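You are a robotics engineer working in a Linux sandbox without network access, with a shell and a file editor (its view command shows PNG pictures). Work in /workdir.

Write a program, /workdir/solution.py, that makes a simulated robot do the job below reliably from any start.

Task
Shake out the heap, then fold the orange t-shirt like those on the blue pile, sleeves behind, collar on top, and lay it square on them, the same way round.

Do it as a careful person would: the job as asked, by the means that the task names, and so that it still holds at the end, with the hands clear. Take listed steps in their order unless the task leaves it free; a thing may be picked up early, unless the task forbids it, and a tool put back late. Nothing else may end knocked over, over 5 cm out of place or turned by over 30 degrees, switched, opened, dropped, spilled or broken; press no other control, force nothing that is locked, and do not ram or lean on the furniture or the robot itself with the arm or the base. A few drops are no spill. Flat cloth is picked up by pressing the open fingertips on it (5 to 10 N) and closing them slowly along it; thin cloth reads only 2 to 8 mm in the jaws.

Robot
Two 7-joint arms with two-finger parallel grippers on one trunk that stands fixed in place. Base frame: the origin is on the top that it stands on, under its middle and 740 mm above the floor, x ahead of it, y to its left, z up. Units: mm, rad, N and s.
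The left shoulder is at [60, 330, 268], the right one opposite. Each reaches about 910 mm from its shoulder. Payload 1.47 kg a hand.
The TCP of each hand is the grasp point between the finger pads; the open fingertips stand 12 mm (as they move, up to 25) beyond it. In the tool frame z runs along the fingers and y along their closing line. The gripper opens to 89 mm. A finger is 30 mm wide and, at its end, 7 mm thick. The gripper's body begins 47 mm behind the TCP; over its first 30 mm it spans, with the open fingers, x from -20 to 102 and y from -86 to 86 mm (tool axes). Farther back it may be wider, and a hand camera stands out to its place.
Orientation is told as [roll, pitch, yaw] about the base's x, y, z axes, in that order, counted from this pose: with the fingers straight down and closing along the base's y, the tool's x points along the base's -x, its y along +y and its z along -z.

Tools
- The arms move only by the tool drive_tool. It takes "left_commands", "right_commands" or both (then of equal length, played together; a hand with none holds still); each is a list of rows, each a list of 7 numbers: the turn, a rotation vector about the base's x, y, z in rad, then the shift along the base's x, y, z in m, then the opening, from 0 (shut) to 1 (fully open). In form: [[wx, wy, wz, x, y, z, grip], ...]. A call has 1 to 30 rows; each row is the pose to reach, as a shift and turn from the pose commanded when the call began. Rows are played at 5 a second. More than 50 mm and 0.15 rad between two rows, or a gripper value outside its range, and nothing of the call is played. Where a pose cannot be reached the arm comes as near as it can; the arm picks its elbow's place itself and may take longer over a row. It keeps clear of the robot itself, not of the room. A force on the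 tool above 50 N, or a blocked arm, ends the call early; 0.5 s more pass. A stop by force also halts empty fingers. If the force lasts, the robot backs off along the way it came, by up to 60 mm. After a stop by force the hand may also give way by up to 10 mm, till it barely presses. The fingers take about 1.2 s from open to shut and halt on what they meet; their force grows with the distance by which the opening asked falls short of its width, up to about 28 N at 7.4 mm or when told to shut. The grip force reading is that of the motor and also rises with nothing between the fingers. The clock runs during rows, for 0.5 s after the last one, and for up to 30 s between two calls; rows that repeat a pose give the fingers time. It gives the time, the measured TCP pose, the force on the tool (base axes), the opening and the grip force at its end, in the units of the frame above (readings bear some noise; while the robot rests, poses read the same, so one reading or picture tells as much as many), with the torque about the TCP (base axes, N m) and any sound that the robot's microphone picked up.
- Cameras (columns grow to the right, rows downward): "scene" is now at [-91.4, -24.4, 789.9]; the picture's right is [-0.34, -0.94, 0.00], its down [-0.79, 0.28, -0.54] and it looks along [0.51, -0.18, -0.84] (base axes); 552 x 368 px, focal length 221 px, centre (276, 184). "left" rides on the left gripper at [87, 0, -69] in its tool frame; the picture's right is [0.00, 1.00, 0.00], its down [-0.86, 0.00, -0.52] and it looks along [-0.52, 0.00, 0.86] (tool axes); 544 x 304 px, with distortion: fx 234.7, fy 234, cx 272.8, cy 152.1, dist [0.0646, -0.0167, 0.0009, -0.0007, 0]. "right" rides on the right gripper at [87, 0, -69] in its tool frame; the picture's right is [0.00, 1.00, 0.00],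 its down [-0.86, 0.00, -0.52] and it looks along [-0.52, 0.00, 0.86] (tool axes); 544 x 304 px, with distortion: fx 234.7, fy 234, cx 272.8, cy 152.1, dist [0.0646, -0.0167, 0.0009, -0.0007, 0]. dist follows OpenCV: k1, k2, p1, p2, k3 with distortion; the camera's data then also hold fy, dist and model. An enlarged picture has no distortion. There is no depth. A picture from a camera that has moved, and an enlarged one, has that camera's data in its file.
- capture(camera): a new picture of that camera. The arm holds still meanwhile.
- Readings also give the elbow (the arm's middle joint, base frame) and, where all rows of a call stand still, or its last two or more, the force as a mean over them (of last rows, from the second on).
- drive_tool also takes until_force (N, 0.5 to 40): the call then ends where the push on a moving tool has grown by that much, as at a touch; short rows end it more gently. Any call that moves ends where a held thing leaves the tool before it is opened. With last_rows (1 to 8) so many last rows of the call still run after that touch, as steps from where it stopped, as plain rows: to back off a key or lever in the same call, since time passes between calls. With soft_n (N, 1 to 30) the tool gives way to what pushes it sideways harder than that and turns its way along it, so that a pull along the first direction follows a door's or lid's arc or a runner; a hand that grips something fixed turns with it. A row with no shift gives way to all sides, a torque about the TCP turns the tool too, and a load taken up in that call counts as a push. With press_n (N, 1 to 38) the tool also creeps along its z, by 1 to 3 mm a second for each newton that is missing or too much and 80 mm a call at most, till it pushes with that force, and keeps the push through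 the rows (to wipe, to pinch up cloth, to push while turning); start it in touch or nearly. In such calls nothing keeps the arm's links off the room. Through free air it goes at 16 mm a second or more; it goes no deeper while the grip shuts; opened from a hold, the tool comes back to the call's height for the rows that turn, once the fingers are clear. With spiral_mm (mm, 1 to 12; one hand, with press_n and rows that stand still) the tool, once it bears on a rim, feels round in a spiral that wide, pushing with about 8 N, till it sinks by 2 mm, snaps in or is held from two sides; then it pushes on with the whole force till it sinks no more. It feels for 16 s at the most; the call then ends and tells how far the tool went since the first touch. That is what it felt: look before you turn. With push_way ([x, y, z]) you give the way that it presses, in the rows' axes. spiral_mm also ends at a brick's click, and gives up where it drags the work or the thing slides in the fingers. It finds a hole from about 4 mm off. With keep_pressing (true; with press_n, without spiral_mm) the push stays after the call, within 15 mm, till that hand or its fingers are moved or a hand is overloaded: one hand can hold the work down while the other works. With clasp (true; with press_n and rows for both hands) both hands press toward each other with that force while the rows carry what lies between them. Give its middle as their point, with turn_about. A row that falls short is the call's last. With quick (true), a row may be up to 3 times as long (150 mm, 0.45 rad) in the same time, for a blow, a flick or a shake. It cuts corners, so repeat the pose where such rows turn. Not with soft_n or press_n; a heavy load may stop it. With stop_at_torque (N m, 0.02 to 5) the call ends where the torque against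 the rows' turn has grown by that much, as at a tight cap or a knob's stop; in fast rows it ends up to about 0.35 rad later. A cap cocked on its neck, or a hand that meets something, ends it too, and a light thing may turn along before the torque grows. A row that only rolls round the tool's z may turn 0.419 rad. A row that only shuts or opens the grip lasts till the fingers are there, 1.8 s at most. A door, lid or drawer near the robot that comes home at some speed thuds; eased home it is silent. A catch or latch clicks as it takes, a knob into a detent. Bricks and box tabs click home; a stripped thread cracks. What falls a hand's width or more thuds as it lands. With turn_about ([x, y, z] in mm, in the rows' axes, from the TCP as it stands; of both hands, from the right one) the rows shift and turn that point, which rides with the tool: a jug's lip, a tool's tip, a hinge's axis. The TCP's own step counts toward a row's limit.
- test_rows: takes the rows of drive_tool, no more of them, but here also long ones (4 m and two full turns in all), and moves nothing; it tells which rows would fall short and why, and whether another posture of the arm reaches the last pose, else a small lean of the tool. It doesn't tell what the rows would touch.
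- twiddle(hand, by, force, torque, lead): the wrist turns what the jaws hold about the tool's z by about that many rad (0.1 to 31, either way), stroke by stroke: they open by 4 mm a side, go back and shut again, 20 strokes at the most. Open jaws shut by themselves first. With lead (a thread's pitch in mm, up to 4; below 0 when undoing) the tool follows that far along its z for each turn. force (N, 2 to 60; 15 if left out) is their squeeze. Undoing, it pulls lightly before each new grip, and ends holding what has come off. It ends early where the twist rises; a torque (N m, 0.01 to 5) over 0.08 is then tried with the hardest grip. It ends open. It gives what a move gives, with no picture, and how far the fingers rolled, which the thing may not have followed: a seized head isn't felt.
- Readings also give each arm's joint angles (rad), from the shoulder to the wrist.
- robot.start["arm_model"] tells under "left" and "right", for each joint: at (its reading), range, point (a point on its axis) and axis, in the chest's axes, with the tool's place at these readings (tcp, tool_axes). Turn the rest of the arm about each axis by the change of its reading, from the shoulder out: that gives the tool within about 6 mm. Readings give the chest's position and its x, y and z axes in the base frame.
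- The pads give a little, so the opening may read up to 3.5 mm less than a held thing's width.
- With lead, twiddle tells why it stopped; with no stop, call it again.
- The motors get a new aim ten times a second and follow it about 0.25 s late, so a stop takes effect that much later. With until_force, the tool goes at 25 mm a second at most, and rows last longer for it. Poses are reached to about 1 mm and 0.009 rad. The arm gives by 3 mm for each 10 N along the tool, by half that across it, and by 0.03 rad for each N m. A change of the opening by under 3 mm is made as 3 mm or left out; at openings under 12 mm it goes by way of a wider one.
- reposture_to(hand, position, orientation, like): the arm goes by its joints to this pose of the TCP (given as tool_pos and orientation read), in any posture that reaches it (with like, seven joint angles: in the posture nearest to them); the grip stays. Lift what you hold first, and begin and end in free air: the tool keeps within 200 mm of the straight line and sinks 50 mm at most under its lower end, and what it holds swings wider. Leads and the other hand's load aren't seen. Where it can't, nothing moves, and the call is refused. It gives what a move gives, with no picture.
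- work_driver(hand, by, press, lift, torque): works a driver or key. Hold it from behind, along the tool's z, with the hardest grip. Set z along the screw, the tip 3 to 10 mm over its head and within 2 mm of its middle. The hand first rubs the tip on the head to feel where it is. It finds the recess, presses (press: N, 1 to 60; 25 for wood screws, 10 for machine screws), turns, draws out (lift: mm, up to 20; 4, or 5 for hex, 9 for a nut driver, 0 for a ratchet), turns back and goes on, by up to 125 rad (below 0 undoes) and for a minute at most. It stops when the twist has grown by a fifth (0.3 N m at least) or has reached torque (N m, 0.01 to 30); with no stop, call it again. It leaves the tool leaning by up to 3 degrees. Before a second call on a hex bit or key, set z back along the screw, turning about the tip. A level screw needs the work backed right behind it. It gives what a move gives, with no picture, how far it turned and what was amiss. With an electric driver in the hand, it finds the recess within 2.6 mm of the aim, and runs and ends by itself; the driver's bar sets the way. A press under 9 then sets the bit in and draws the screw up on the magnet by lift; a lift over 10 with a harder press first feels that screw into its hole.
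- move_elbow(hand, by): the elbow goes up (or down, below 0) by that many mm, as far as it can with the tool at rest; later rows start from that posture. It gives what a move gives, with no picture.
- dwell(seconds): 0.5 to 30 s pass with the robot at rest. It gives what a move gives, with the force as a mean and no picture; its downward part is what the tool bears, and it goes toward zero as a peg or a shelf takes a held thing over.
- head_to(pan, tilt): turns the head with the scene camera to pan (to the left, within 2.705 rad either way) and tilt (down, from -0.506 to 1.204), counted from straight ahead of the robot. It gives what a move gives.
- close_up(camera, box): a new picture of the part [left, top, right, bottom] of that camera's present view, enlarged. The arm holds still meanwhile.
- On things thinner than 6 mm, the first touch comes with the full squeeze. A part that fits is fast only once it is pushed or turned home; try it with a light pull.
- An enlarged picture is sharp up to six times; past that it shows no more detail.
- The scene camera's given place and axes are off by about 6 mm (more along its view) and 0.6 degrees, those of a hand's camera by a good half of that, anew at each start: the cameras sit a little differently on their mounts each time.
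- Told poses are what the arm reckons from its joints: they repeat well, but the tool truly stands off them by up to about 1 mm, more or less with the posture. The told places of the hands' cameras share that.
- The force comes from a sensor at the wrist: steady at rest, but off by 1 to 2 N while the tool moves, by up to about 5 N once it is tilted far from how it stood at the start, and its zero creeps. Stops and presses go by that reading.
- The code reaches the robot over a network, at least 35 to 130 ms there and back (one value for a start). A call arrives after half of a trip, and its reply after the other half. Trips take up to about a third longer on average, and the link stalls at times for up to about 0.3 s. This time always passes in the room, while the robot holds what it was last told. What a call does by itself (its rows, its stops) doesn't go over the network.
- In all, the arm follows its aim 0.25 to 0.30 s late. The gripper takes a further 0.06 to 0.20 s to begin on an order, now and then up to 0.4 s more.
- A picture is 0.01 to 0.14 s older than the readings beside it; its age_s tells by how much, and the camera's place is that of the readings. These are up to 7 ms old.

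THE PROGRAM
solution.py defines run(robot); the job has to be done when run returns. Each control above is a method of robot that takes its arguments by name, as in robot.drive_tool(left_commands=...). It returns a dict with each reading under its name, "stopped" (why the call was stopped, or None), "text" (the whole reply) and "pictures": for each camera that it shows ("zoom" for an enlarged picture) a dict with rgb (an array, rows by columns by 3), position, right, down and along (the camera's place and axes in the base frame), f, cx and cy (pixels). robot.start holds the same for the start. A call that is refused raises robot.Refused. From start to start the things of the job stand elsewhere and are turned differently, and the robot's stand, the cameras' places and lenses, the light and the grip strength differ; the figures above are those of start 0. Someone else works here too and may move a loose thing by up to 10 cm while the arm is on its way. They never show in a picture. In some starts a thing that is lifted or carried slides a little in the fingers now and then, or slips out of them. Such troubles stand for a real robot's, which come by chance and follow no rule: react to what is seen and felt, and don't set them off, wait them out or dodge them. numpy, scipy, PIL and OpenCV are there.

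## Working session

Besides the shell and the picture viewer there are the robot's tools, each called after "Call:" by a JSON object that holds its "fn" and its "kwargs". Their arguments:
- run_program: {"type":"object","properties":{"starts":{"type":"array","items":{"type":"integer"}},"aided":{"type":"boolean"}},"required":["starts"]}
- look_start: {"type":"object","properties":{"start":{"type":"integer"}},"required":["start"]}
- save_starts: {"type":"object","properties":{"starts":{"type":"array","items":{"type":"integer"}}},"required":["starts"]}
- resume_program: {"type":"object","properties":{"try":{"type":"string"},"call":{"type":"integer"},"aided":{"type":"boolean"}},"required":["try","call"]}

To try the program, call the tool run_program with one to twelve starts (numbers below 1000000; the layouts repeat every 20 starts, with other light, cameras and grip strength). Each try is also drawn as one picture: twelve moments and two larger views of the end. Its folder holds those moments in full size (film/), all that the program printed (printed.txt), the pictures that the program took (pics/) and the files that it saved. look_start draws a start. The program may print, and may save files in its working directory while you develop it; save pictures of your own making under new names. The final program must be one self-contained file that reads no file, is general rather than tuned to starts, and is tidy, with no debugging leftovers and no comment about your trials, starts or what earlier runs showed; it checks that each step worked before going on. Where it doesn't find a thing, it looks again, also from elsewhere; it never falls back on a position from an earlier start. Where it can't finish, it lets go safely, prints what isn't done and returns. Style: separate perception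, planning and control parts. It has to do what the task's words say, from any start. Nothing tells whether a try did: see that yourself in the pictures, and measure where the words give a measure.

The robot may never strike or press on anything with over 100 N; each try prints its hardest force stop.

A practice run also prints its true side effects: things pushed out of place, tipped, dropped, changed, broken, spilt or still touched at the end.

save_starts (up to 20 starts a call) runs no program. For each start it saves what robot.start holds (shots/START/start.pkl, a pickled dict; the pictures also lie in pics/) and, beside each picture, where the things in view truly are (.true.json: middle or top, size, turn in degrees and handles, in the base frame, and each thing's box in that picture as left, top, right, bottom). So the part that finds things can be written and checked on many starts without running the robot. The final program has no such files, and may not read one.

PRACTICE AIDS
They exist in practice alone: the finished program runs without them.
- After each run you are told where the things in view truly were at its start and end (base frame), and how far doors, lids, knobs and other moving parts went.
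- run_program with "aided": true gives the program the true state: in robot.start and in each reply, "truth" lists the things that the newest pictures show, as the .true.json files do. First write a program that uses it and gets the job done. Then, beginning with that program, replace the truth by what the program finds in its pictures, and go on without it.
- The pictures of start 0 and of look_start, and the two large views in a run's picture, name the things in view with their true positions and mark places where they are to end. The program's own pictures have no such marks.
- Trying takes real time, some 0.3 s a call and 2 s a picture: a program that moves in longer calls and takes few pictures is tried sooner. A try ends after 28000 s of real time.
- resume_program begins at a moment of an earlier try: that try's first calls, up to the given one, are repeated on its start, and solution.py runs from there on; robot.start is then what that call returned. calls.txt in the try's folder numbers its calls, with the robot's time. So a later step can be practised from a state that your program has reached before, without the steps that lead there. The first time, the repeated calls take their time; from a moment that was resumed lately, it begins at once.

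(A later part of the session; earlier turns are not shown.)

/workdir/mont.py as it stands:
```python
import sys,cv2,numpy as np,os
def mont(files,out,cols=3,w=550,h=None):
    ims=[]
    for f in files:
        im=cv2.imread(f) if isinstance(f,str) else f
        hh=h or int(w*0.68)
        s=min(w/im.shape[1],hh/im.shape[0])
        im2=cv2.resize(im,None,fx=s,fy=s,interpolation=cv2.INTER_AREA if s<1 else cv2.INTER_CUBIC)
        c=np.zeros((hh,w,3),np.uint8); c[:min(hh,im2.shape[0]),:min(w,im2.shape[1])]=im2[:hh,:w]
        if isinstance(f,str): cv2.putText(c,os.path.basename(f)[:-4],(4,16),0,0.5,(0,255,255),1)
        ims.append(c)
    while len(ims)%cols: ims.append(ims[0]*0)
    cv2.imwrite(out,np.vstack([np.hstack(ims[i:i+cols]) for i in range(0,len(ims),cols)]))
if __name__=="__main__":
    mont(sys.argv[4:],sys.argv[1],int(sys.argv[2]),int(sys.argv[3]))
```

```bash
cd /workdir && cat src/see.py
```

```text
# ---------------------------------------------------------------------------------------------
# Perception: pictures are redrawn as maps seen from straight above, in cells of CELL mm.
# ---------------------------------------------------------------------------------------------

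CELL = 2.0
ORIGIN = np.array([40.0, -500.0])
GRID = np.stack(np.meshgrid(np.arange(ORIGIN[0], 720, CELL), np.arange(ORIGIN[1], 640, CELL),
                            indexing="ij"), -1)

# A flat t-shirt: along it from the hem, and to the left of its middle.
HALF_SHIRT = [(0, 160), (260, 163), (255, 198), (325, 228), (375, 188), (405, 145), (428, 90),
              (432, 62), (445, 53), (429, 30)]
SHIRT = np.array(HALF_SHIRT + [(a, -b) for a, b in HALF_SHIRT[::-1]], float)
SHIRT_LENGTH, HALF_BODY = SHIRT[:, 0].max(), HALF_SHIRT[0][1]


def project(picture, points):
    """Pixel places of points given in the base frame."""
    ray = np.asarray(points, float) - picture["position"]
    depth = np.maximum(ray @ picture["along"], 1e-3)
    x, y = ray @ picture["right"] / depth, ray @ picture["down"] / depth
    if picture.get("dist") is not None:
        k1, k2, p1, p2, k3 = picture["dist"]
        r2 = np.minimum(x * x + y * y, 2.5)
        radial = 1 + r2 * (k1 + r2 * (k2 + r2 * k3))
        x, y = (x * radial + 2 * p1 * x * y + p2 * (r2 + 2 * x * x),
                y * radial + p1 * (r2 + 2 * y * y) + 2 * p2 * x * y)
    return np.stack([picture["cx"] + picture["f"] * x,
                     picture["cy"] + picture.get("fy", picture["f"]) * y], -1)


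def corrected(picture, error):
    """The picture with its camera shifted and turned by the six numbers of its mount's error."""
    turn = Rotation.from_rotvec(error[3:])
    axes = {name: turn.apply(picture[name]) for name in ("right", "down", "along")}
    return dict(picture, position=picture["position"] + error[:3], **axes)


def camera_error(picture, pixels, places):
    """The likeliest error of a camera's mount, given where it showed some known places."""
    spread = np.array([6.0, 6.0, 10.0, 0.012, 0.012, 0.012])

    def misfit(values):
        off = project(corrected(picture, values * spread), places) - pixels
        return np.append(off.ravel() * 250.0 / picture["f"], values)

    return least_squares(misfit, np.zeros(6), loss="soft_l1", f_scale=2.0).x * spread


def disc(radius):
    size = 2 * int(round(radius / CELL)) + 1
    return cv2.getStructuringElement(cv2.MORPH_ELLIPSE, (size, size))


def grown(mask, by):
    change = cv2.dilate if by > 0 else cv2.erode
    return change(mask.astype(np.uint8), disc(abs(by))) > 0


def cells_of(points):
    """Places as (column, row) of the map."""
    return np.round((np.asarray(points, float) - ORIGIN) / CELL).astype(np.int32)[..., ::-1].copy()


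def painted(polygon):
    return cv2.fillPoly(np.zeros(GRID.shape[:2], np.uint8), [cells_of(polygon)], 1) > 0


def outlines(mask):
    """The outlines of the patches in a mask, in mm, the largest first."""
    found, _ = cv2.findContours(mask.astype(np.uint8), cv2.RETR_EXTERNAL, cv2.CHAIN_APPROX_NONE)
    found = sorted(found, key=cv2.contourArea, reverse=True)
    return [ORIGIN + CELL * c[:, 0, ::-1] for c in found]


def area_of(mask):
    return np.count_nonzero(mask) * CELL ** 2


class Map:
    """One picture redrawn on the level z, its colours told apart against the table's own."""

    def __init__(self, picture, z, rows=None):
        pixels = project(picture, np.dstack([GRID, np.full(GRID.shape[:2], z)])).astype(np.float32) - 0.5
        height, width = picture["rgb"].shape[:2]
        self.z = z
        self.seen = ((pixels > 0) & (pixels < (width - 1, (rows or height) - 1))).all(-1)
        self.rgb = cv2.remap(picture["rgb"], pixels[..., 0], pixels[..., 1], cv2.INTER_LINEAR)
        light = np.log(cv2.GaussianBlur(self.rgb.astype(np.float32), (0, 0), 0.7) + 4)
        red, green, blue = light[..., 0] - light[..., 1], light[..., 1], light[..., 2] - light[..., 1]
        wood = self.seen & (red > 0.05) & (red < 0.36) & (blue < -0.25) & (green > 4.1)
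        if np.count_nonzero(wood) < 200:
            raise Trouble("the table is not in view")
        red, green, blue = (c - np.median(c[wood]) for c in (red, green, blue))
        self.light = np.dstack([2 * red, 0.5 * green, 2 * blue])
        self.orange = self.seen & (red > 0.17)
        self.blue = self.seen & (red < -0.3) & (blue > 0.4)
        self.white = self.seen & (red < 0.1) & (red > -0.3) & (blue > 0.17) & (green > -0.35)


def table_edges(view):
    """The x of the table's far edge and the y of its right edge: the first steps in colour outward."""
    bare = view.seen & ~grown(view.orange | view.blue, 10)
    x, y = GRID[:, 0, 0], GRID[0, :, 1]
    edges = []
    for axis, places, band in ((1, x, (y > -330) & (y < 150)), (0, -y, (x > 400) & (x < 560))):
        colour = np.ma.masked_array(view.light, np.dstack([~bare] * 3)).compress(band, axis)
        colour = np.ma.median(colour, axis)
        step = np.ma.abs(colour[6:] - colour[:-6]).sum(1).filled(0.0)
        step[places[3:-3] < (450, 300)[1 - axis]] = 0.0
        if step.max() < 0.15:
            raise Trouble("the table's edges are not in view")
        edges.append(float(places[3:-3][step > 0.7 * step.max()].min() + CELL))
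    return edges[0], -edges[1]


class Cloth:
    """The orange shirt's patch in a map."""

    def __init__(self, view, edges):
        room = (GRID[..., 0] < edges[0] + 45) & (GRID[..., 1] > edges[1] - 8)
        patches = outlines(grown(grown(view.orange & room, -2), 2))
        if not patches or area_of(painted(patches[0])) < 8000:
            raise Trouble("the orange shirt is not in view")
        hull = painted(cv2.convexHull(patches[0].astype(np.float32))[:, 0])
        filled = painted(patches[0])
        self.print = view.white & filled
        self.outline = outlines(filled | (grown(view.white, 2) & hull))[0]
        self.mask = painted(self.outline)
        self.points = GRID[self.mask]
        self.middle = self.points.mean(0)
        self.z = view.z
        self.whole = not (grown(self.mask, 4) & ~view.seen).any()
        self.rgb = view.rgb  #DBG

    def shows_print(self):
        return area_of(self.print) > 700

    def extreme(self, near, way, within=50.0):
        """The outline's point near a place that lies farthest along a way."""
        gap = np.linalg.norm(self.outline - near, axis=1)
        close = self.outline[gap < max(within, gap.min() + 15)]
        return close[np.argmax(close @ way)]

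    def end(self, frame, across, way=1):
        """The outline's point farthest along a frame (or back along it), that far to the left."""
        local = frame.local(self.outline)
        gap = np.abs(local[:, 1] - across)
        return self.outline[np.argmax(way * local[:, 0] - 20 * np.maximum(gap - 4, 0))]

    def length(self, frame, across):
        return dist(self.end(frame, across), self.end(frame, across, -1))

    def side(self, frame, sign, first, last):
        """The straight line along the left or right edge between two stations of a frame."""
        along, across = frame.local(self.outline).T
        on_side = (along > first) & (along < last) & (sign * across > 0)
        if np.count_nonzero(on_side) < 20:
            raise Trouble("the shirt's side is not where it should be")
        slope, offset = np.polyfit(along[on_side], across[on_side], 1)
        return Frame(frame.place((0, offset)), frame.angle + np.arctan(slope))


class Frame:
    """A place and a heading on the table."""

    def __init__(self, origin, angle):
        self.origin, self.angle = np.asarray(origin, float), float(angle)
        self.along, self.left = heading(angle), perp(heading(angle))

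    def place(self, local):
        return self.origin + np.asarray(local, float) @ np.array([self.along, self.left])

    def local(self, points):
        return (np.asarray(points, float) - self.origin) @ np.array([self.along, self.left]).T


def clipped(polygon, normal, offset):
    """The part of a polygon that lies behind a line."""
    side = polygon @ normal - offset
    kept = []
    for i in range(len(polygon)):
        if (side[i - 1] < 0) != (side[i] < 0):
            kept.append(polygon[i - 1] + (polygon[i] - polygon[i - 1]) * side[i - 1] / (side[i - 1] - side[i]))
        if side[i] < 0:
            kept.append(polygon[i])
    return np.array(kept).reshape(-1, 2)


class Shape:
    """The t-shirt lying somewhere, with all that is beyond one line folded over."""

    CENTRE = np.array([225.0, 0.0])
    STEP, SIZE = 4.0, 200

    def __init__(self, x, y, angle, fold_angle=0.0, fold_offset=400.0):
        self.values = np.array([x, y, angle, fold_angle, fold_offset], float)
        self.frame = Frame((x, y) - self.CENTRE[0] * heading(angle), angle)
        self.normal = heading(fold_angle)
        self.offset = fold_offset + self.CENTRE @ self.normal
        self.score = 0.0

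    def is_folded(self, local):
        return np.asarray(local, float) @ self.normal > self.offset

    def place(self, local):
        """Where points of the flat shirt lie."""
        beyond = np.maximum(np.asarray(local, float) @ self.normal - self.offset, 0.0)
        return self.frame.place(local - 2 * beyond[..., None] * self.normal)

    def parts(self):
        """The outlines of the part that stays and of the one that is folded over."""
        return [self.place(clipped(SHIRT, s * self.normal, s * self.offset)) for s in (1, -1)]

    @classmethod
    def raster(cls, polygons, middle):
        image = np.zeros((cls.SIZE, cls.SIZE), np.uint8)
        for polygon in polygons:
            if len(polygon) > 2:
                fine = ((polygon - middle) / cls.STEP + cls.SIZE / 2) * 16
                cv2.fillPoly(image, [np.round(fine).astype(np.int32)], 1, shift=4)
        return image

    @classmethod
    def signature(cls, image):
        """A raster's middle, and its farthest reach from there in each of 72 directions."""
        moments = cv2.moments(image, True)
        middle = np.array([moments["m10"], moments["m01"]]) / moments["m00"]
        rim = np.vstack(cv2.findContours(image, cv2.RETR_EXTERNAL, cv2.CHAIN_APPROX_NONE)[0])[:, 0] - middle
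        reach = np.zeros(72)
        sector = np.round(np.arctan2(rim[:, 1], rim[:, 0]) * 36 / PI).astype(int) % 72
        np.maximum.at(reach, sector, np.linalg.norm(rim, axis=1))
        return (middle - cls.SIZE / 2) * cls.STEP, reach


def improved(shape, target, middle, free):
    """Climbs to the nearest best overlap with a raster, changing the first `free` values."""
    def scored(values):
        trial = Shape(*values)
        image = Shape.raster(trial.parts(), middle)[:, :target.shape[1]]
        trial.score = np.count_nonzero(image & target) / np.count_nonzero(image | target)
        return trial

    best = scored(shape.values)
    for scale in (1.0, 0.5, 0.25, 0.12):
        steps = np.diag([12.0, 12.0, 0.06, 0.1, 16.0])[:free] * scale
        if free > 3:
            shift = heading(best.values[2] + best.values[3])
            steps = np.vstack([steps, np.array([*(-12 * shift), 0, 0, 12.0]) * scale])
        for _ in range(8):
            before = best
            for step in (*steps, *-steps):
                trial = scored(best.values + step)
                if trial.score > best.score:
                    best = trial
            if best is before:
                break
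    return best


def fit_shirt(cloth, far_edge, expected=None):
    """The flat shape and the once folded shape that cover the cloth best, up to the table's edge.

    Shapes that head the expected way are preferred.
    """
    def likely(angle):
        return expected is not None and abs(wrap(angle - expected)) < 0.45

    def rank(shape):
        return shape.score + 0.05 * likely(shape.frame.angle)

    target = Shape.raster([cloth.outline], cloth.middle)
    _, seen = Shape.signature(target)
    turned = np.array([np.roll(seen, -k) for k in range(72)])
    folds = [(0.0, 400.0)] + [(a, d) for a in np.radians(np.arange(0, 360, 15)) for d in range(0, 220, 25)]
    guesses = []
    for fold in folds:
        middle, reach = Shape.signature(Shape.raster(Shape(0, 0, 0, *fold).parts(), (0, 0)))
        misfit = np.abs(turned - reach).mean(1)
        for k in np.flatnonzero((misfit <= np.roll(misfit, 1)) & (misfit <= np.roll(misfit, -1))):
            place = cloth.middle - Frame((0, 0), k * PI / 36).place(middle)
            guesses.append((misfit[k], (*place, k * PI / 36, *fold)))
    guesses.sort()
    target = target[:, :int(max(far_edge - cloth.middle[0], 0) / Shape.STEP + Shape.SIZE / 2)]
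    flat = [improved(Shape(*v), target, cloth.middle, 3) for _, v in guesses if v[4] == 400.0]
    chosen = guesses[:12] + [guess for guess in guesses[12:] if likely(guess[1][2])][:4]
    folded = [improved(Shape(*v), target, cloth.middle, 5) for _, v in chosen]
    return max(flat, key=rank), max(folded + flat, key=rank)


def shift_between(cloth, view, point, radius=60.0, most=36.0):
    """How far the cloth round a point lies from where it was seen before, and the share that disagrees."""
    column, row = cells_of(point)
    r, m = int(radius / CELL), int(most / CELL)

    def cut(mask, half):
        return np.pad(mask.astype(np.float32), half)[row:row + 2 * half + 1, column:column + 2 * half + 1]

    weight = cut(view.seen, r) * disc(radius)
    if weight.sum() < 0.3 * disc(radius).sum():
        raise Trouble("the place to pinch is not in the hand's view")
    now = cut(view.orange | (view.white & grown(cloth.print, most)), r)
    wrong = cv2.matchTemplate(cut(cloth.mask, r + m), weight * (1 - 2 * now), cv2.TM_CCORR)
    wrong = (wrong + (weight * now).sum()) / weight.sum()
    shifts = -CELL * (np.dstack(np.indices(wrong.shape)) - m)
    best = np.unravel_index(np.argmin(wrong + 6e-5 * (shifts ** 2).sum(-1)), wrong.shape)
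    return shifts[best], float(wrong[best])


def laid_end(view, frame):
    """The middle of the orange cloth's near end in a frame's own terms, and the cloth's width there."""
    along, across = np.arange(-200, 30, CELL), np.arange(-170, 171, CELL)
    cells = cells_of(frame.place(np.stack(np.meshgrid(along, across, indexing="ij"), -1)))
    orange = cv2.remap(grown(grown(view.orange, -2), 2).astype(np.uint8), cells.astype(np.float32), None,
                       cv2.INTER_NEAREST)
    wide = np.flatnonzero(orange.sum(1) * CELL > 75)
    if len(wide) < 20:
        raise Trouble("the shirt's hem is not on the pile")
    right, left = np.median([across[np.flatnonzero(row)[[0, -1]]] for row in orange[wide[6:28]]], axis=0)
    return np.array([along[wide[0]], (left + right) / 2]), left - right


class Box:
    """The smallest rectangle round an outline. Its frame is in its middle and heads nearest to an angle."""

    def __init__(self, outline, near):
        middle, size, degrees = cv2.minAreaRect(outline.astype(np.float32))
        quarters = round(wrap(near - np.radians(degrees)) / (PI / 2))
        self.frame = Frame(middle, wrap(np.radians(degrees) + quarters * PI / 2))
        self.length, self.width = size[::-1] if quarters % 2 else size
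        self.fill = cv2.contourArea(outline.astype(np.float32)) / (self.length * self.width)

    def corners(self, margin=0.0):
        half = np.array([self.length, self.width]) / 2 + margin
        return self.frame.place(half * [(-1, 1), (1, 1), (1, -1), (-1, -1)])

    def covers(self, points, margin=0.0):
        return (np.abs(self.frame.local(points)) < np.array([self.length, self.width]) / 2 + margin).all(-1)


class Pile(Box):
    """The top shirt of the pile. Its frame heads from the collar, where it is less square, to the fold."""

    def __init__(self, outline, top):
        box = Box(outline, 0.0)
        frame = Frame(box.frame.origin, box.frame.angle + (PI / 2 if box.width > box.length else 0.0))
        along = frame.local(GRID[painted(outline)])[:, 0]
        ends = [np.count_nonzero(s * along > max(box.length, box.width) / 2 - 18) for s in (1, -1)]
        super().__init__(outline, frame.angle + (PI if ends[0] < ends[1] else 0.0))
        self.top = top


def blue_outline(view, near):
    """The outline of the shirt-sized blue patch nearest to a place."""
    patches = [c for c in outlines(grown(grown(view.blue, -4), 4))[:4] if 25000 < area_of(painted(c)) < 90000]
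    if not patches:
        raise Trouble("the blue pile is not in view")
    return min(patches, key=lambda c: dist(c.mean(0), near))


def middle_of(outline):
    return GRID[painted(outline)].mean(0)


def measure_pile(aside, above, turned, near):
    """The pile from three pictures of a hand's camera.

    Its rim lies on the level where the views from aside and from above agree. The view with the hand
    turned half round cancels the error of the camera's mount.
    """
    def outline(picture, z):
        return blue_outline(Map(picture, z), near)

    low, high = 20.0, 60.0
    gap, later = (middle_of(outline(above, z)) - middle_of(outline(aside, z)) for z in (low, high))
    rim = low - (high - low) * (gap @ (later - gap)) / dist(later, gap) ** 2
    if not 5 < rim < 150:
        raise Trouble("the pile's height is unclear")
    first, second, third = (outline(picture, rim) for picture in (aside, above, turned))
    shift = (middle_of(third) - middle_of(second)) / 2
    return Pile(outlines(painted(first) & painted(second))[0] + shift, rim + 10.0)


def faults_of(outline, shows_print, pile):
    """What is wrong with the folded shirt that has this outline, if it is to lie square on the pile."""
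    local = pile.frame.local(outline)
    half = np.array([pile.length, pile.width]) / 2 + 3
    beyond = np.array([local.max(0), -local.min(0)]) - half
    box = Box(outline, pile.frame.angle)
    log("  FAULTS beyond", beyond.round().tolist(), "size", beyond.sum(0).round(), "fill", round(box.fill, 2), "turn", round(wrap(box.frame.angle - pile.frame.angle), 2))  #DBG
    faults = {"its front is not on top": not shows_print,
              "its edges are off the pile's": np.abs(beyond).max() > 24,
              "its size is not the pile's": np.abs(beyond.sum(0)).max() > 26,
              "it is not square": box.fill < 0.8}
    return [fault for fault, found in faults.items() if found]
```

```bash
cd /workdir && cat src/dbg.py src/dbg2.py lg.sh b.sh build.py sheet.py
```

```text
import time, os, re, pickle
LOG = open("log.txt", "a")
def log(*a):
    print(*a, file=LOG, flush=True)
def variant():
    return int(re.findall(r"start(\d+)", os.getcwd())[0])
def log_call(s, name, r, t):
    s.n = getattr(s, "n", 0) + 1
    f = lambda v: " ".join(f"{x:.0f}" for x in v)
    g = lambda v: " ".join(f"{x:.1f}" for x in v)
    log(f"[{s.n}] {name} t={r.get('time')} real={time.time()-t:.0f}", (r.get('stopped') or "")[:110],
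        *[f"|{h[0]} {f(r[h+'_tool_pos'])} F {g(r[h+'_ft_force'])} w{r[h+'_width']} q {g(r[h+'_joint angles'])}" for h in HANDS if h+'_tool_pos' in r],
        *[f"{k}:{r[k]}" for k in r if "sound" in k or "short" in k])
    if r.get("truth"): s.truth = r["truth"]
def truth_of(s, name="orange"):
    L = [t for t in getattr(s, "truth", []) if name in t["name"]]
    return max(L, key=lambda t: t["centre"][2]) if L else None
def tlog(s, tag):
    t = truth_of(s)
    if t: log("  TRUTH", tag, np.array(t["own_corners"]).astype(int).tolist(), "neck", t.get("neck"), "open", t["lies_open"], "top", t["top_z"], {k: v for k, v in t.items() if k not in ("name", "centre", "corners", "own_corners", "neck", "lies_open", "top_z", "box")})
    t = truth_of(s, "blue")
    if t: log("  PILE", t["centre"], t["yaw"])

P = {}
K = [0]
def show(job, cloth, tag, shapes=(), grips=(), nums=()):
    im = cloth.rgb[..., ::-1].copy()
    for s, col in zip(shapes, ((0, 255, 0), (255, 255, 0))):
        for p in s.parts():
            if len(p) > 2: cv2.polylines(im, [cells_of(p)], True, col, 1)
    for g, col in zip(grips, ((255, 0, 0), (0, 255, 255))):
        for sg in (1, -1):
            q = g.place + sg * g.closing * (g.opening / 2 + 3)
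            cv2.line(im, cells_of(q + 15 * perp(g.closing)).tolist(), cells_of(q - 15 * perp(g.closing)).tolist(), col, 2)
    im = cv2.flip(im[20:320, 20:400], -1).copy()
    txt = " ".join([f"{s.score:.3f}" for s in shapes] + [f"{v:.0f}" for v in nums])
    cv2.putText(im, txt, (2, 294), 0, 0.5, (255, 255, 255), 1)
    K[0] += 1
    cv2.imwrite(f"d{K[0]:02d}_{tag.replace(' ', '_')}.png", im)
    log("  SHOW", K[0], tag, txt, *[np.round([*s.frame.origin, np.degrees(wrap(s.frame.angle)), np.degrees(s.values[3]), s.values[4]]) for s in shapes], "print", area_of(cloth.print))
    if shapes or nums: tlog(job.arms, tag)
def keep(job, tag, pic):
    K[0] += 1
    cv2.imwrite(f"d{K[0]:02d}_{tag.replace(' ', '_')}.png", pic["rgb"][..., ::-1])
def show_pile(eyes, view, pile, tag, *nums):
    g = np.stack(np.meshgrid(np.arange(160, -160, -1.), np.arange(200, -200, -1.), indexing="ij"), -1)
    c = ((pile.frame.place(g) - ORIGIN) / CELL)[..., ::-1].astype(np.float32)
    im = cv2.remap(view.rgb, c, None, cv2.INTER_CUBIC)
    cv2.rectangle(im, (200 - 94, 160 - 114), (200 + 94, 160 + 114), (0, 255, 0), 1)
    txt = " ".join(f"{v:.0f}" for v in np.hstack(nums))
    cv2.putText(im, txt, (2, 314), 0, 0.55, (255, 255, 255), 1)
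    keep(None, tag, dict(rgb=im)); log("  PILEVIEW", tag, txt); plog(eyes.arms, pile)
def plog(arms, pile):
    t, b = truth_of(arms), truth_of(arms, "blue")
    if t and b:
        f = Frame(b["centre"][:2], np.radians(b["yaw"] - 90))
        L = lambda p: [int(v) for v in (*f.local(p[:2]), p[2])]
        log("  INPILE own", [L(p) for p in t["own_corners"]], "box", [L(p)[:2] for p in t["corners"]], "neck", L(t["neck"]), "top", t["top_z"], "pile seen", L([*pile.frame.origin, np.degrees(pile.frame.angle - f.angle)]))
def hang(job, tag, pile=None, top=None):
    m = job.hands.line()[0]; c = m[:2] if pile is None else pile.frame.origin
    r = 170 if pile is not None or job.hands.line()[2] < 200 else 260
    keep(job, "h_" + tag, job.eyes.enlarged([(c[0] + i * 110, c[1] + j * r, z) for i in (-1.4, 1) for j in (-1, 1) for z in (0, top or m[2])]))
    tlog(job.arms, tag)
def detail(job, cloth):
    lo, hi = cloth.outline.min(0) - 20, cloth.outline.max(0) + 20
    keep(job, "detail", job.eyes.enlarged([(x, y, 0) for x in (lo[0], hi[0]) for y in (lo[1], hi[1])]))
def profile(job):
    o = job.pile.frame.origin
    pic = job.eyes.from_above("left", o, 190, 300, job.arms.yaw("left") > middle_yaw("left", o))
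    pix = project(dict(pic, dist=None), [(*c, z) for c in job.pile.corners(25) for z in (0, 100)])
    pix = np.clip(pix, 0, (544, 304))
    keep(job, "profile", job.arms.call("close_up", camera="left", box=[int(v) for v in (*pix.min(0), *pix.max(0))])["pictures"]["zoom"])
_run = run
def run(robot):
    import traceback
    v = variant() // 20 % 6
    for k, vals in VARIANTS.items(): P[k] = vals[v % len(vals)]
    log("wall", time.strftime("%H:%M:%S"), P)
    try: _run(robot)
    except Exception as e:
        log(traceback.format_exc()); print("CRASH", repr(e)[:80])
    log("wall", time.strftime("%H:%M:%S"))
grep -v -e capture -e close_up runs/$1/log.txt | sed -E 's/drive_tool //; s/ F [-0-9.]+ [-0-9.]+ / Fz/g' | cut -c1-${2:-200}
cd /workdir && python3 build.py head dbg see plan arms skills job dbg2 var && python3 -m pyflakes solution.py 2>/dev/null; true
import sys
parts=sys.argv[1:]
open('/workdir/solution.py','w').write("\n".join(open(f'/workdir/src/{p}.py').read() for p in parts))
import sys,glob
from mont import mont
# sheet.py out cols w dirs... [-f regex]
import re
a=sys.argv[1:]; rx=None
if '-f' in a: i=a.index('-f'); rx=a[i+1]; a=a[:i]
out,cols,w=a[0],int(a[1]),int(a[2]); files=[]
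import numpy as np
for d in a[3:]:
    fs=[f for f in sorted(glob.glob(d+'/d[0-9]*.png')) if not rx or re.search(rx,f.split('/')[-1])]
    files+=fs+[np.zeros((10,10,3),np.uint8)]*((-len(fs))%cols)
mont(files,out,cols,w,int(w*0.8))
```

Call:
{"fn": "run_program", "kwargs": {"starts": [132,153,167,196,209,222], "aided": true}}

```text
start 132: the program ran to its end; ended at 335 s after 198 calls; force stops 0; side effects: none; picture: runs/017_start132/film.png
truly, at the start (base frame, mm): orange t-shirt middle [392.0, -119.0, 32.0], its own corners (two of the hem, then the upper outer ends) [[471.0, -115.0, 1.0], [399.0, -124.0, 1.0], [343.0, -21.0, 1.0], [447.0, -196.0, 1.0]], the middle of its top edge [308.0, -97.0, 5.0], 20% lying open; folded blue t-shirt middle [401.0, 180.0, 31.0], turned 61.0 degrees; folded blue t-shirt middle [392.0, 177.0, 10.0], turned 58.0 degrees
truly, at the end (base frame, mm): orange t-shirt middle [315.0, -178.0, 5.0], its own corners (two of the hem, then the upper outer ends) [[169.0, -394.0, 2.0], [445.0, -409.0, 2.0], [555.0, -91.0, 12.0], [155.0, -101.0, 10.0]], the middle of its top edge [322.0, 18.0, 2.0], 87% lying open; folded blue t-shirt middle [401.0, 180.0, 31.0], turned 61.0 degrees; folded blue t-shirt middle [392.0, 177.0, 10.0], turned 58.0 degrees
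the table is not in view
the table is not in view
the table is not in view
the table is not in view
the table is not in view
Not done: the shirt is not folded on the pile (the table is not in view).

start 153: the program ran to its end; ended at 292 s after 173 calls; force stops 0; side effects: none; picture: runs/017_start153/film.png
truly, at the start (base frame, mm): orange t-shirt middle [392.0, -119.0, 32.0], its own corners (two of the hem, then the upper outer ends) [[471.0, -115.0, 1.0], [399.0, -124.0, 1.0], [343.0, -21.0, 1.0], [447.0, -196.0, 1.0]], the middle of its top edge [308.0, -97.0, 5.0], 20% lying open
truly, at the end (base frame, mm): orange t-shirt middle [348.0, 221.0, 57.0], its own corners (two of the hem, then the upper outer ends) [[286.0, 182.0, 43.0], [272.0, 224.0, 43.0], [347.0, 224.0, 65.0], [344.0, 174.0, 61.0]], the middle of its top edge [245.0, 185.0, 43.0], 27% lying open; folded blue t-shirt middle [346.0, 220.0, 31.0], turned 112.0 degrees; folded blue t-shirt middle [338.0, 212.0, 10.0], turned 110.0 degrees; yellow dish towel middle [181.0, 691.0, 29.0], its own corners [[67.0, 745.0, 6.0], [165.0, 699.0, 1.0], [259.0, 643.0, 1.0], [150.0, 630.0, 1.0]], 16% lying open
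[]

start 167: the program ran to its end; ended at 348 s after 198 calls; force stops 0; side effects: none; picture: runs/017_start167/film.png
truly, at the start (base frame, mm): orange t-shirt middle [398.0, -101.0, 32.0], its own corners (two of the hem, then the upper outer ends) [[319.0, -105.0, 1.0], [391.0, -96.0, 1.0], [447.0, -199.0, 1.0], [343.0, -24.0, 1.0]], the middle of its top edge [482.0, -123.0, 5.0], 20% lying open; folded blue t-shirt middle [417.0, 223.0, 31.0], turned 79.0 degrees; folded blue t-shirt middle [407.0, 225.0, 10.0], turned 76.0 degrees
truly, at the end (base frame, mm): orange t-shirt middle [424.0, 230.0, 62.0], its own corners (two of the hem, then the upper outer ends) [[348.0, 242.0, 43.0], [402.0, 300.0, 47.0], [458.0, 265.0, 77.0], [388.0, 158.0, 51.0]], the middle of its top edge [303.0, 233.0, 43.0], 26% lying open; folded blue t-shirt middle [417.0, 223.0, 31.0], turned 79.0 degrees; folded blue t-shirt middle [407.0, 225.0, 10.0], turned 76.0 degrees; yellow dish towel middle [180.0, 691.0, 29.0], its own corners [[67.0, 745.0, 6.0], [165.0, 699.0, 1.0], [259.0, 643.0, 1.0], [150.0, 630.0, 1.0]], 16% lying open
[]

start 196: the program ran to its end; ended at 442 s after 237 calls; force stops 0; side effects: none; picture: runs/017_start196/film.png
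truly, at the start (base frame, mm): orange t-shirt middle [392.0, -119.0, 32.0], its own corners (two of the hem, then the upper outer ends) [[471.0, -115.0, 1.0], [399.0, -124.0, 1.0], [343.0, -21.0, 1.0], [447.0, -196.0, 1.0]], the middle of its top edge [308.0, -97.0, 5.0], 20% lying open; folded blue t-shirt middle [405.0, 191.0, 31.0], turned 90.0 degrees; folded blue t-shirt middle [395.0, 188.0, 10.0], turned 88.0 degrees
truly, at the end (base frame, mm): orange t-shirt middle [410.0, 192.0, 55.0], its own corners (two of the hem, then the upper outer ends) [[319.0, 174.0, 46.0], [327.0, 219.0, 50.0], [410.0, 174.0, 58.0], [364.0, 214.0, 56.0]], the middle of its top edge [311.0, 200.0, 43.0], 27% lying open; folded blue t-shirt middle [405.0, 191.0, 31.0], turned 90.0 degrees; folded blue t-shirt middle [395.0, 188.0, 10.0], turned 88.0 degrees
Not done: the shirt is not folded on the pile (the shirt would not lie flat).

start 209: the program ran to its end; ended at 330 s after 192 calls; force stops 0; side effects: none; picture: runs/017_start209/film.png
truly, at the start (base frame, mm): orange t-shirt middle [398.0, -101.0, 32.0], its own corners (two of the hem, then the upper outer ends) [[319.0, -105.0, 1.0], [391.0, -96.0, 1.0], [447.0, -199.0, 1.0], [343.0, -24.0, 1.0]], the middle of its top edge [482.0, -123.0, 5.0], 20% lying open; folded blue t-shirt middle [394.0, 207.0, 31.0], turned 90.0 degrees; folded blue t-shirt middle [384.0, 204.0, 10.0], turned 87.0 degrees
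truly, at the end (base frame, mm): orange t-shirt middle [408.0, 226.0, 52.0], its own corners (two of the hem, then the upper outer ends) [[321.0, 204.0, 48.0], [344.0, 301.0, 43.0], [426.0, 272.0, 50.0], [361.0, 151.0, 57.0]], the middle of its top edge [324.0, 210.0, 63.0], 30% lying open; folded blue t-shirt middle [394.0, 207.0, 31.0], turned 90.0 degrees; yellow dish towel middle [181.0, 691.0, 29.0], its own corners [[67.0, 745.0, 6.0], [165.0, 699.0, 1.0], [259.0, 643.0, 1.0], [150.0, 630.0, 1.0]], 16% lying open; folded blue t-shirt middle [384.0, 204.0, 10.0], turned 87.0 degrees
["its edges are off the pile's", "its size is not the pile's"]

start 222: the program ran to its end; ended at 289 s after 172 calls; force stops 0; side effects: none; picture: runs/017_start222/film.png
truly, at the start (base frame, mm): orange t-shirt middle [392.0, -119.0, 32.0], its own corners (two of the hem, then the upper outer ends) [[471.0, -115.0, 1.0], [399.0, -124.0, 1.0], [343.0, -21.0, 1.0], [447.0, -196.0, 1.0]], the middle of its top edge [308.0, -97.0, 5.0], 20% lying open
truly, at the end (base frame, mm): orange t-shirt middle [380.0, 311.0, 58.0], its own corners (two of the hem, then the upper outer ends) [[300.0, 300.0, 47.0], [298.0, 308.0, 57.0], [366.0, 381.0, 57.0], [350.0, 279.0, 51.0]], the middle of its top edge [280.0, 333.0, 53.0], 24% lying open; folded blue t-shirt middle [367.0, 308.0, 31.0], turned 93.0 degrees; folded blue t-shirt middle [355.0, 302.0, 10.0], turned 91.0 degrees; yellow dish towel middle [180.0, 691.0, 29.0], its own corners [[67.0, 745.0, 6.0], [165.0, 699.0, 1.0], [259.0, 643.0, 1.0], [150.0, 630.0, 1.0]], 16% lying open
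a hand holds no cloth
[]
```

```bash
cd /workdir; python3 sheet.py s.png 4 420 runs/017_start{153,167,196,209,222} -f 'detail|result|h_end|profile'; for s in 132 153 167 196 209 222; do echo == $s; grep -E 'wall|SHOW|TROUBLE|REFUSED|FAULTS|AIM|READY' runs/017_start$s/log.txt | cut -c1-150; grep INPILE runs/017_start$s/log.txt | tail -1; done
```

```text
== 132
wall 22:15:10 {'bias': 0.4, 'inset': 10, 'low': 20, 'sweep': 25, 'taut': 4, 'brush': 0, 'short': 0.3, 'end': 127, 'shoulder': 152, 'redo': 0, 'steps':
  SHOW 1 spread 0.342 0.537 [ 334. -165.   11.    0.  400.] [334.   1. -20.  90.   0.] print 0.0
  SHOW 2 tips  print 0.0
  REFUSED left [ 3.397e+02 -2.780e+01  1.899e+02  1.700e+00  1.000e-01 -1.000e-01
  SHOW 3 spread 0.887 0.923 [ 337. -142.   -0.    0.  400.] [ 337. -141.    0.    6.   43.] print 0.0
  READY 0.887 250 337 78 -0.0
  SHOW 4 hem  print 0.0
  SHOW 5 spread 0.898 0.938 [ 166. -223.    0.    0.  400.] [ 160. -215.   -5.  259.  156.] print 0.0
  READY 0.898 404 166 -3 0.0
  SHOW 6 shoulders  print 0.0
  SHOW 7 spread 0.928 0.953 [ 171. -228.    5.    0.  400.] [ 171. -224.    3.  231.  209.] print 0.0
  READY 0.928 404 171 -8 0.09
  SHOW 8 spread 0.865 0.938 [ 180. -277.    8.    0.  400.] [ 175. -281.    5.  265.  138.] print 0.0
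  READY 0.865 376 180 -57 0.15
  SHOW 9 shoulders  print 0.0
  TROUBLE the table is not in view
  SHOW 10 spread 0.867 0.939 [ 180. -278.    8.    0.  400.] [ 174. -281.    5.  265.  138.] print 0.0
  READY 0.867 378 180 -58 0.15
  SHOW 11 shoulders  print 0.0
  TROUBLE the table is not in view
  SHOW 12 spread 0.867 0.939 [ 180. -278.    8.    0.  400.] [ 174. -281.    5.  265.  138.] print 0.0
  SHOW 13 shoulders  print 0.0
  TROUBLE the table is not in view
  SHOW 14 spread 0.867 0.939 [ 180. -278.    8.    0.  400.] [ 174. -281.    5.  265.  138.] print 0.0
  SHOW 15 shoulders  print 0.0
  TROUBLE the table is not in view
  SHOW 16 spread 0.866 0.938 [ 180. -278.    8.    0.  400.] [ 175. -281.    5.  265.  138.] print 0.0
  SHOW 17 tips  print 0.0
  TROUBLE the table is not in view
  SHOW 18 spread 0.867 0.939 [ 180. -278.    8.    0.  400.] [ 174. -281.    5.  265.  138.] print 0.0
  SHOW 19 tips  print 0.0
  SHOW 20 spread 0.799 0.866 [ 255. -213.   10.    0.  400.] [ 254. -197.   10.  344.   69.] print 456.0
  READY 0.799 272 255 7 6.47
  SHOW 21 hem  print 456.0
wall 22:39:38
== 153
wall 22:15:10 {'bias': 0.4, 'inset': 10, 'low': 20, 'sweep': 25, 'taut': 4, 'brush': 8, 'short': 0.3, 'end': 127, 'shoulder': 152, 'redo': 0, 'steps':
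  SHOW 1 spread 0.349 0.548 [ 343. -174.   17.    0.  400.] [ 681. -266.  168.   90.   -0.] print 0.0
  SHOW 2 tips  print 0.0
  REFUSED left [ 3.371e+02 -2.780e+01  1.899e+02  1.700e+00  1.000e-01 -1.000e-01
  SHOW 3 spread 0.868 0.896 [ 330. -133.   -0.    0.  400.] [ 325. -137.    3.    1.   30.] print 0.0
  READY 0.868 244 330 -3 -0.0
  SHOW 4 hem  print 0.0
  SHOW 5 spread 0.856 0.916 [ 166. -131.    0.    0.  400.] [ 123. -131.    0.  180.  177.] print 0.0
  READY 0.856 366 166 -1 0.0
  SHOW 6 shoulders  print 0.0
  SHOW 7 spread 0.962 0.966 [ 165. -132.    0.    0.  400.] [ 165. -133.    0.  339.  210.] print 0.0
  READY 0.962 412 165 -2 0.0
  SHOW 8 side 128 43 print 0.0
  SHOW 9 left folded 0.972 [ 160. -117.   -1.   91.   90.] print 0.0
  SHOW 10 left folded 0.972 [164. -33.  -2.  91.  97.] print 0.0
  SHOW 11 side 33 125 print 0.0
  SHOW 12 strip 438 190 93 print 0.0
  SHOW 14 drape 395 print 0.0
  FAULTS beyond [[-11.0, 1.0], [8.0, 3.0]] size [-3.  4.] fill 0.91 turn -0.06
wall 22:38:44
  INPILE own [[-69, -12, 43], [-67, 31, 43], [2, 3, 65], [-19, -41, 61]] box [[91, -96], [95, 85], [-99, 93], [-106, -86]] neck [-106, 5, 43] top 83.0 pile seen [3, -1, 1]
== 167
wall 22:15:10 {'bias': 0.4, 'inset': 10, 'low': 26, 'sweep': 25, 'taut': 4, 'brush': 0, 'short': 0.3, 'end': 127, 'shoulder': 152, 'redo': 0, 'steps':
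  SHOW 1 spread 0.392 0.646 [ 345. -166.   15.    0.  400.] [744. -72. 170. 271.   1.] print 0.0
  SHOW 2 tips  print 0.0
  REFUSED left [ 3.424e+02 -2.150e+01  1.899e+02  2.100e+00  1.000e-01 -1.000e-01
  SHOW 3 spread 0.854 0.915 [ 325. -136.    0.    0.  400.] [ 325. -134.   -3.    5.   43.] print 0.0
  READY 0.854 244 325 14 0.0
  SHOW 4 hem  print 0.0
  SHOW 5 spread 0.933 0.953 [ 157. -151.    0.    0.  400.] [ 157. -151.    0.   36.  200.] print 3228.0
  READY 0.933 402 157 -1 0.0
  SHOW 6 side  print 3228.0
  SHOW 7 spread 0.946 0.966 [402.  58. -92.   0. 400.] [400.  58. -91.  90. 162.] print 3280.0
  READY 0.946 416 402 208 4.68
  SHOW 8 hem  print 3280.0
  SHOW 9 spread 0.918 0.938 [ 151. -132.    0.    0.  400.] [ 150. -140.    0.  323.  205.] print 0.0
  READY 0.918 420 151 18 0.0
  SHOW 10 side 91 39 print 0.0
  SHOW 11 left folded 0.964 [ 143. -114.   -1.   91.   86.] print 0.0
  SHOW 12 left folded 0.965 [144. -18.  -3.  91.  92.] print 0.0
  SHOW 13 side 43 125 print 0.0
  SHOW 14 strip 446 184 93 print 0.0
  SHOW 16 drape 397 print 0.0
  AIM -27 5
  FAULTS beyond [[-13.0, 24.0], [12.0, -10.0]] size [-1. 14.] fill 0.81 turn 0.05
wall 22:44:07
  INPILE own [[-71, 5, 43], [-29, 72, 47], [32, 49, 77], [-16, -69, 51]] box [[95, 90], [-113, 71], [-105, -78], [93, -62]] neck [-113, -11, 43] top 97.0 pile seen [1, -1, 0]
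== 196
wall 22:15:10 {'bias': 0.4, 'inset': 10, 'low': 26, 'sweep': 25, 'taut': 4, 'brush': 8, 'short': 0.3, 'end': 127, 'shoulder': 152, 'redo': 0, 'steps':
  SHOW 1 spread 0.346 0.551 [ 324. -176.   11.    0.  400.] [ 261. -122.  -33.  270.    0.] print 0.0
  SHOW 2 tips  print 0.0
  REFUSED left [ 3.333e+02 -2.780e+01  1.899e+02  1.700e+00  1.000e-01 -1.000e-01
  SHOW 3 spread 0.890 0.923 [ 321. -158.   -9.    0.  400.] [ 323. -158.   -7.   16.   35.] print 0.0
  READY 0.89 238 321 12 -0.15
  SHOW 4 hem  print 0.0
  SHOW 5 spread 0.892 0.946 [ 141. -170.   -3.    0.  400.] [ 124. -173.   -2.  179.  189.] print 0.0
  READY 0.892 381 141 0 6.23
  SHOW 6 shoulders  print 0.0
  SHOW 7 spread 0.956 0.969 [ 170. -158.   -2.    0.  400.] [ 172. -158.   -2.   -9.  178.] print 0.0
  READY 0.956 390 170 12 -0.03
  SHOW 8 hem  print 0.0
  SHOW 9 spread 0.831 0.890 [ 173. -166.   -1.    0.  400.] [ 175. -172.   -2.   -2.  134.] print 0.0
  READY 0.831 360 173 4 -0.02
  SHOW 10 shoulders  print 0.0
  SHOW 11 spread 0.940 0.962 [ 171. -151.   -3.    0.  400.] [ 171. -159.   -1.  354.  168.] print 0.0
  READY 0.94 385 171 19 -0.04
  SHOW 12 hem  print 0.0
  SHOW 13 spread 0.821 0.898 [ 163. -166.    0.    0.  400.] [ 111. -164.    2.  180.  165.] print 0.0
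  READY 0.821 360 163 4 0.0
  SHOW 14 shoulders  print 0.0
  SHOW 15 spread 0.962 0.971 [ 166. -170.   -2.    0.  400.] [ 165. -169.   -2.   22.  201.] print 0.0
  READY 0.962 408 166 0 -0.03
  SHOW 16 side 119 47 print 0.0
  SHOW 17 left folded 0.978 [ 158. -149.   -3.   90.   81.] print 0.0
  SHOW 18 left folded 0.967 [161. -27.  -3.  90.  83.] print 0.0
  SHOW 19 side 46 123 print 0.0
  SHOW 20 strip 433 192 93 print 0.0
  SHOW 22 drape 388 print 0.0
wall 22:55:48
  INPILE own [[-78, -14, 46], [-73, 31, 55], [63, -26, 232], [49, 29, 263]] box [[93, 72], [-70, 95], [-89, -62], [70, -101]] neck [82, 13, 321] top 340.0 pile seen [2, -1, 0]
== 209
wall 22:15:10 {'bias': 0.4, 'inset': 10, 'low': 14, 'sweep': 25, 'taut': 4, 'brush': 0, 'short': 0.3, 'end': 127, 'shoulder': 152, 'redo': 0, 'steps':
  SHOW 1 spread 0.384 0.635 [ 337. -169.   11.    0.  400.] [ 283. -132.  -25.  271.    0.] print 0.0
  SHOW 2 tips  print 0.0
  REFUSED left [ 3.360e+02 -1.770e+01  1.899e+02  2.100e+00  1.000e-01 -1.000e-01
  SHOW 3 spread 0.832 0.894 [ 321. -117.    4.    0.  400.] [ 315. -118.    2.   -2.   22.] print 4096.0
  READY 0.832 237 321 43 6.35
  SHOW 4 hem  print 4096.0
  SHOW 5 spread 0.933 0.963 [ 169. -157.    0.    0.  400.] [ 169. -156.    0.   63.  199.] print 3364.0
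  READY 0.933 408 169 3 0.01
  SHOW 6 side  print 3364.0
  SHOW 7 spread 0.934 0.951 [399.  33. -92.   0. 400.] [397.  39. -93. 184. 209.] print 3204.0
  READY 0.934 410 399 193 4.67
  SHOW 8 hem  print 3204.0
  SHOW 9 spread 0.911 0.938 [ 150. -151.    0.    0.  400.] [ 153. -148.    0.   41.  196.] print 0.0
  READY 0.911 418 150 9 0.0
  SHOW 10 side 82 43 print 0.0
  SHOW 11 left folded 0.959 [ 145. -130.   -2.   91.   89.] print 0.0
  SHOW 12 left folded 0.970 [149. -15.  -5.  93.  95.] print 0.0
  SHOW 13 side 42 121 print 0.0
  SHOW 14 strip 440 198 93 print 0.0
  SHOW 16 drape 391 print 0.0
  FAULTS beyond [[3.0, 38.0], [-15.0, -0.0]] size [-12.  38.] fill 0.85 turn 0.05
wall 22:42:55
  INPILE own [[-73, -3, 48], [-50, 94, 43], [32, 65, 50], [-33, -56, 57]] box [[105, -80], [99, 125], [-92, 92], [-82, -95]] neck [-70, 3, 63] top 83.0 pile seen [1, -1, 0]
== 222
wall 22:15:10 {'bias': 0.4, 'inset': 10, 'low': 14, 'sweep': 25, 'taut': 4, 'brush': 8, 'short': 0.3, 'end': 127, 'shoulder': 152, 'redo': 0, 'steps':
  SHOW 1 spread 0.349 0.545 [ 331. -174.   11.    0.  400.] [342.   6. -21.  91.  -3.] print 0.0
  SHOW 2 tips  print 0.0
  REFUSED left [ 3.381e+02 -2.390e+01  1.899e+02  1.600e+00  1.000e-01 -1.000e-01
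  SHOW 3 spread 0.913 0.943 [323. -62.  -8.   0. 400.] [324. -65.  -6.   9.  48.] print 0.0
  READY 0.913 251 323 -12 -0.14
  SHOW 4 hem  print 0.0
  SHOW 5 spread 0.950 0.965 [167. -55.  -2.   0. 400.] [168. -52.  -2.  84. 196.] print 0.0
  READY 0.95 416 167 -5 -0.03
  SHOW 6 side 71 46 print 0.0
  SHOW 7 left folded 0.970 [158. -37.  -2.  89.  83.] print 0.0
  SHOW 8 side 45 97 print 0.0
  REFUSED left [ 172.1 -193.7  130.     3.1    0.    -0.    36. ] it found no way there; nothing moved
  SHOW 9 strip 434 188 92 print 0.0
  SHOW 11 drape 388 print 0.0
  TROUBLE a hand holds no cloth
  SHOW 12 strip 436 188 92 print 0.0
  SHOW 14 drape 380 print 0.0
  AIM -24 -4
  FAULTS beyond [[-3.0, -2.0], [-12.0, 0.0]] size [-15.  -1.] fill 0.85 turn -0.06
wall 22:39:42
  INPILE own [[-67, -4, 47], [-68, 3, 57], [2, 72, 57], [-18, -28, 51]] box [[111, 80], [-93, 80], [-87, -55], [102, -84]] neck [-85, 29, 53] top 84.0 pile seen [1, 0, 0]
```

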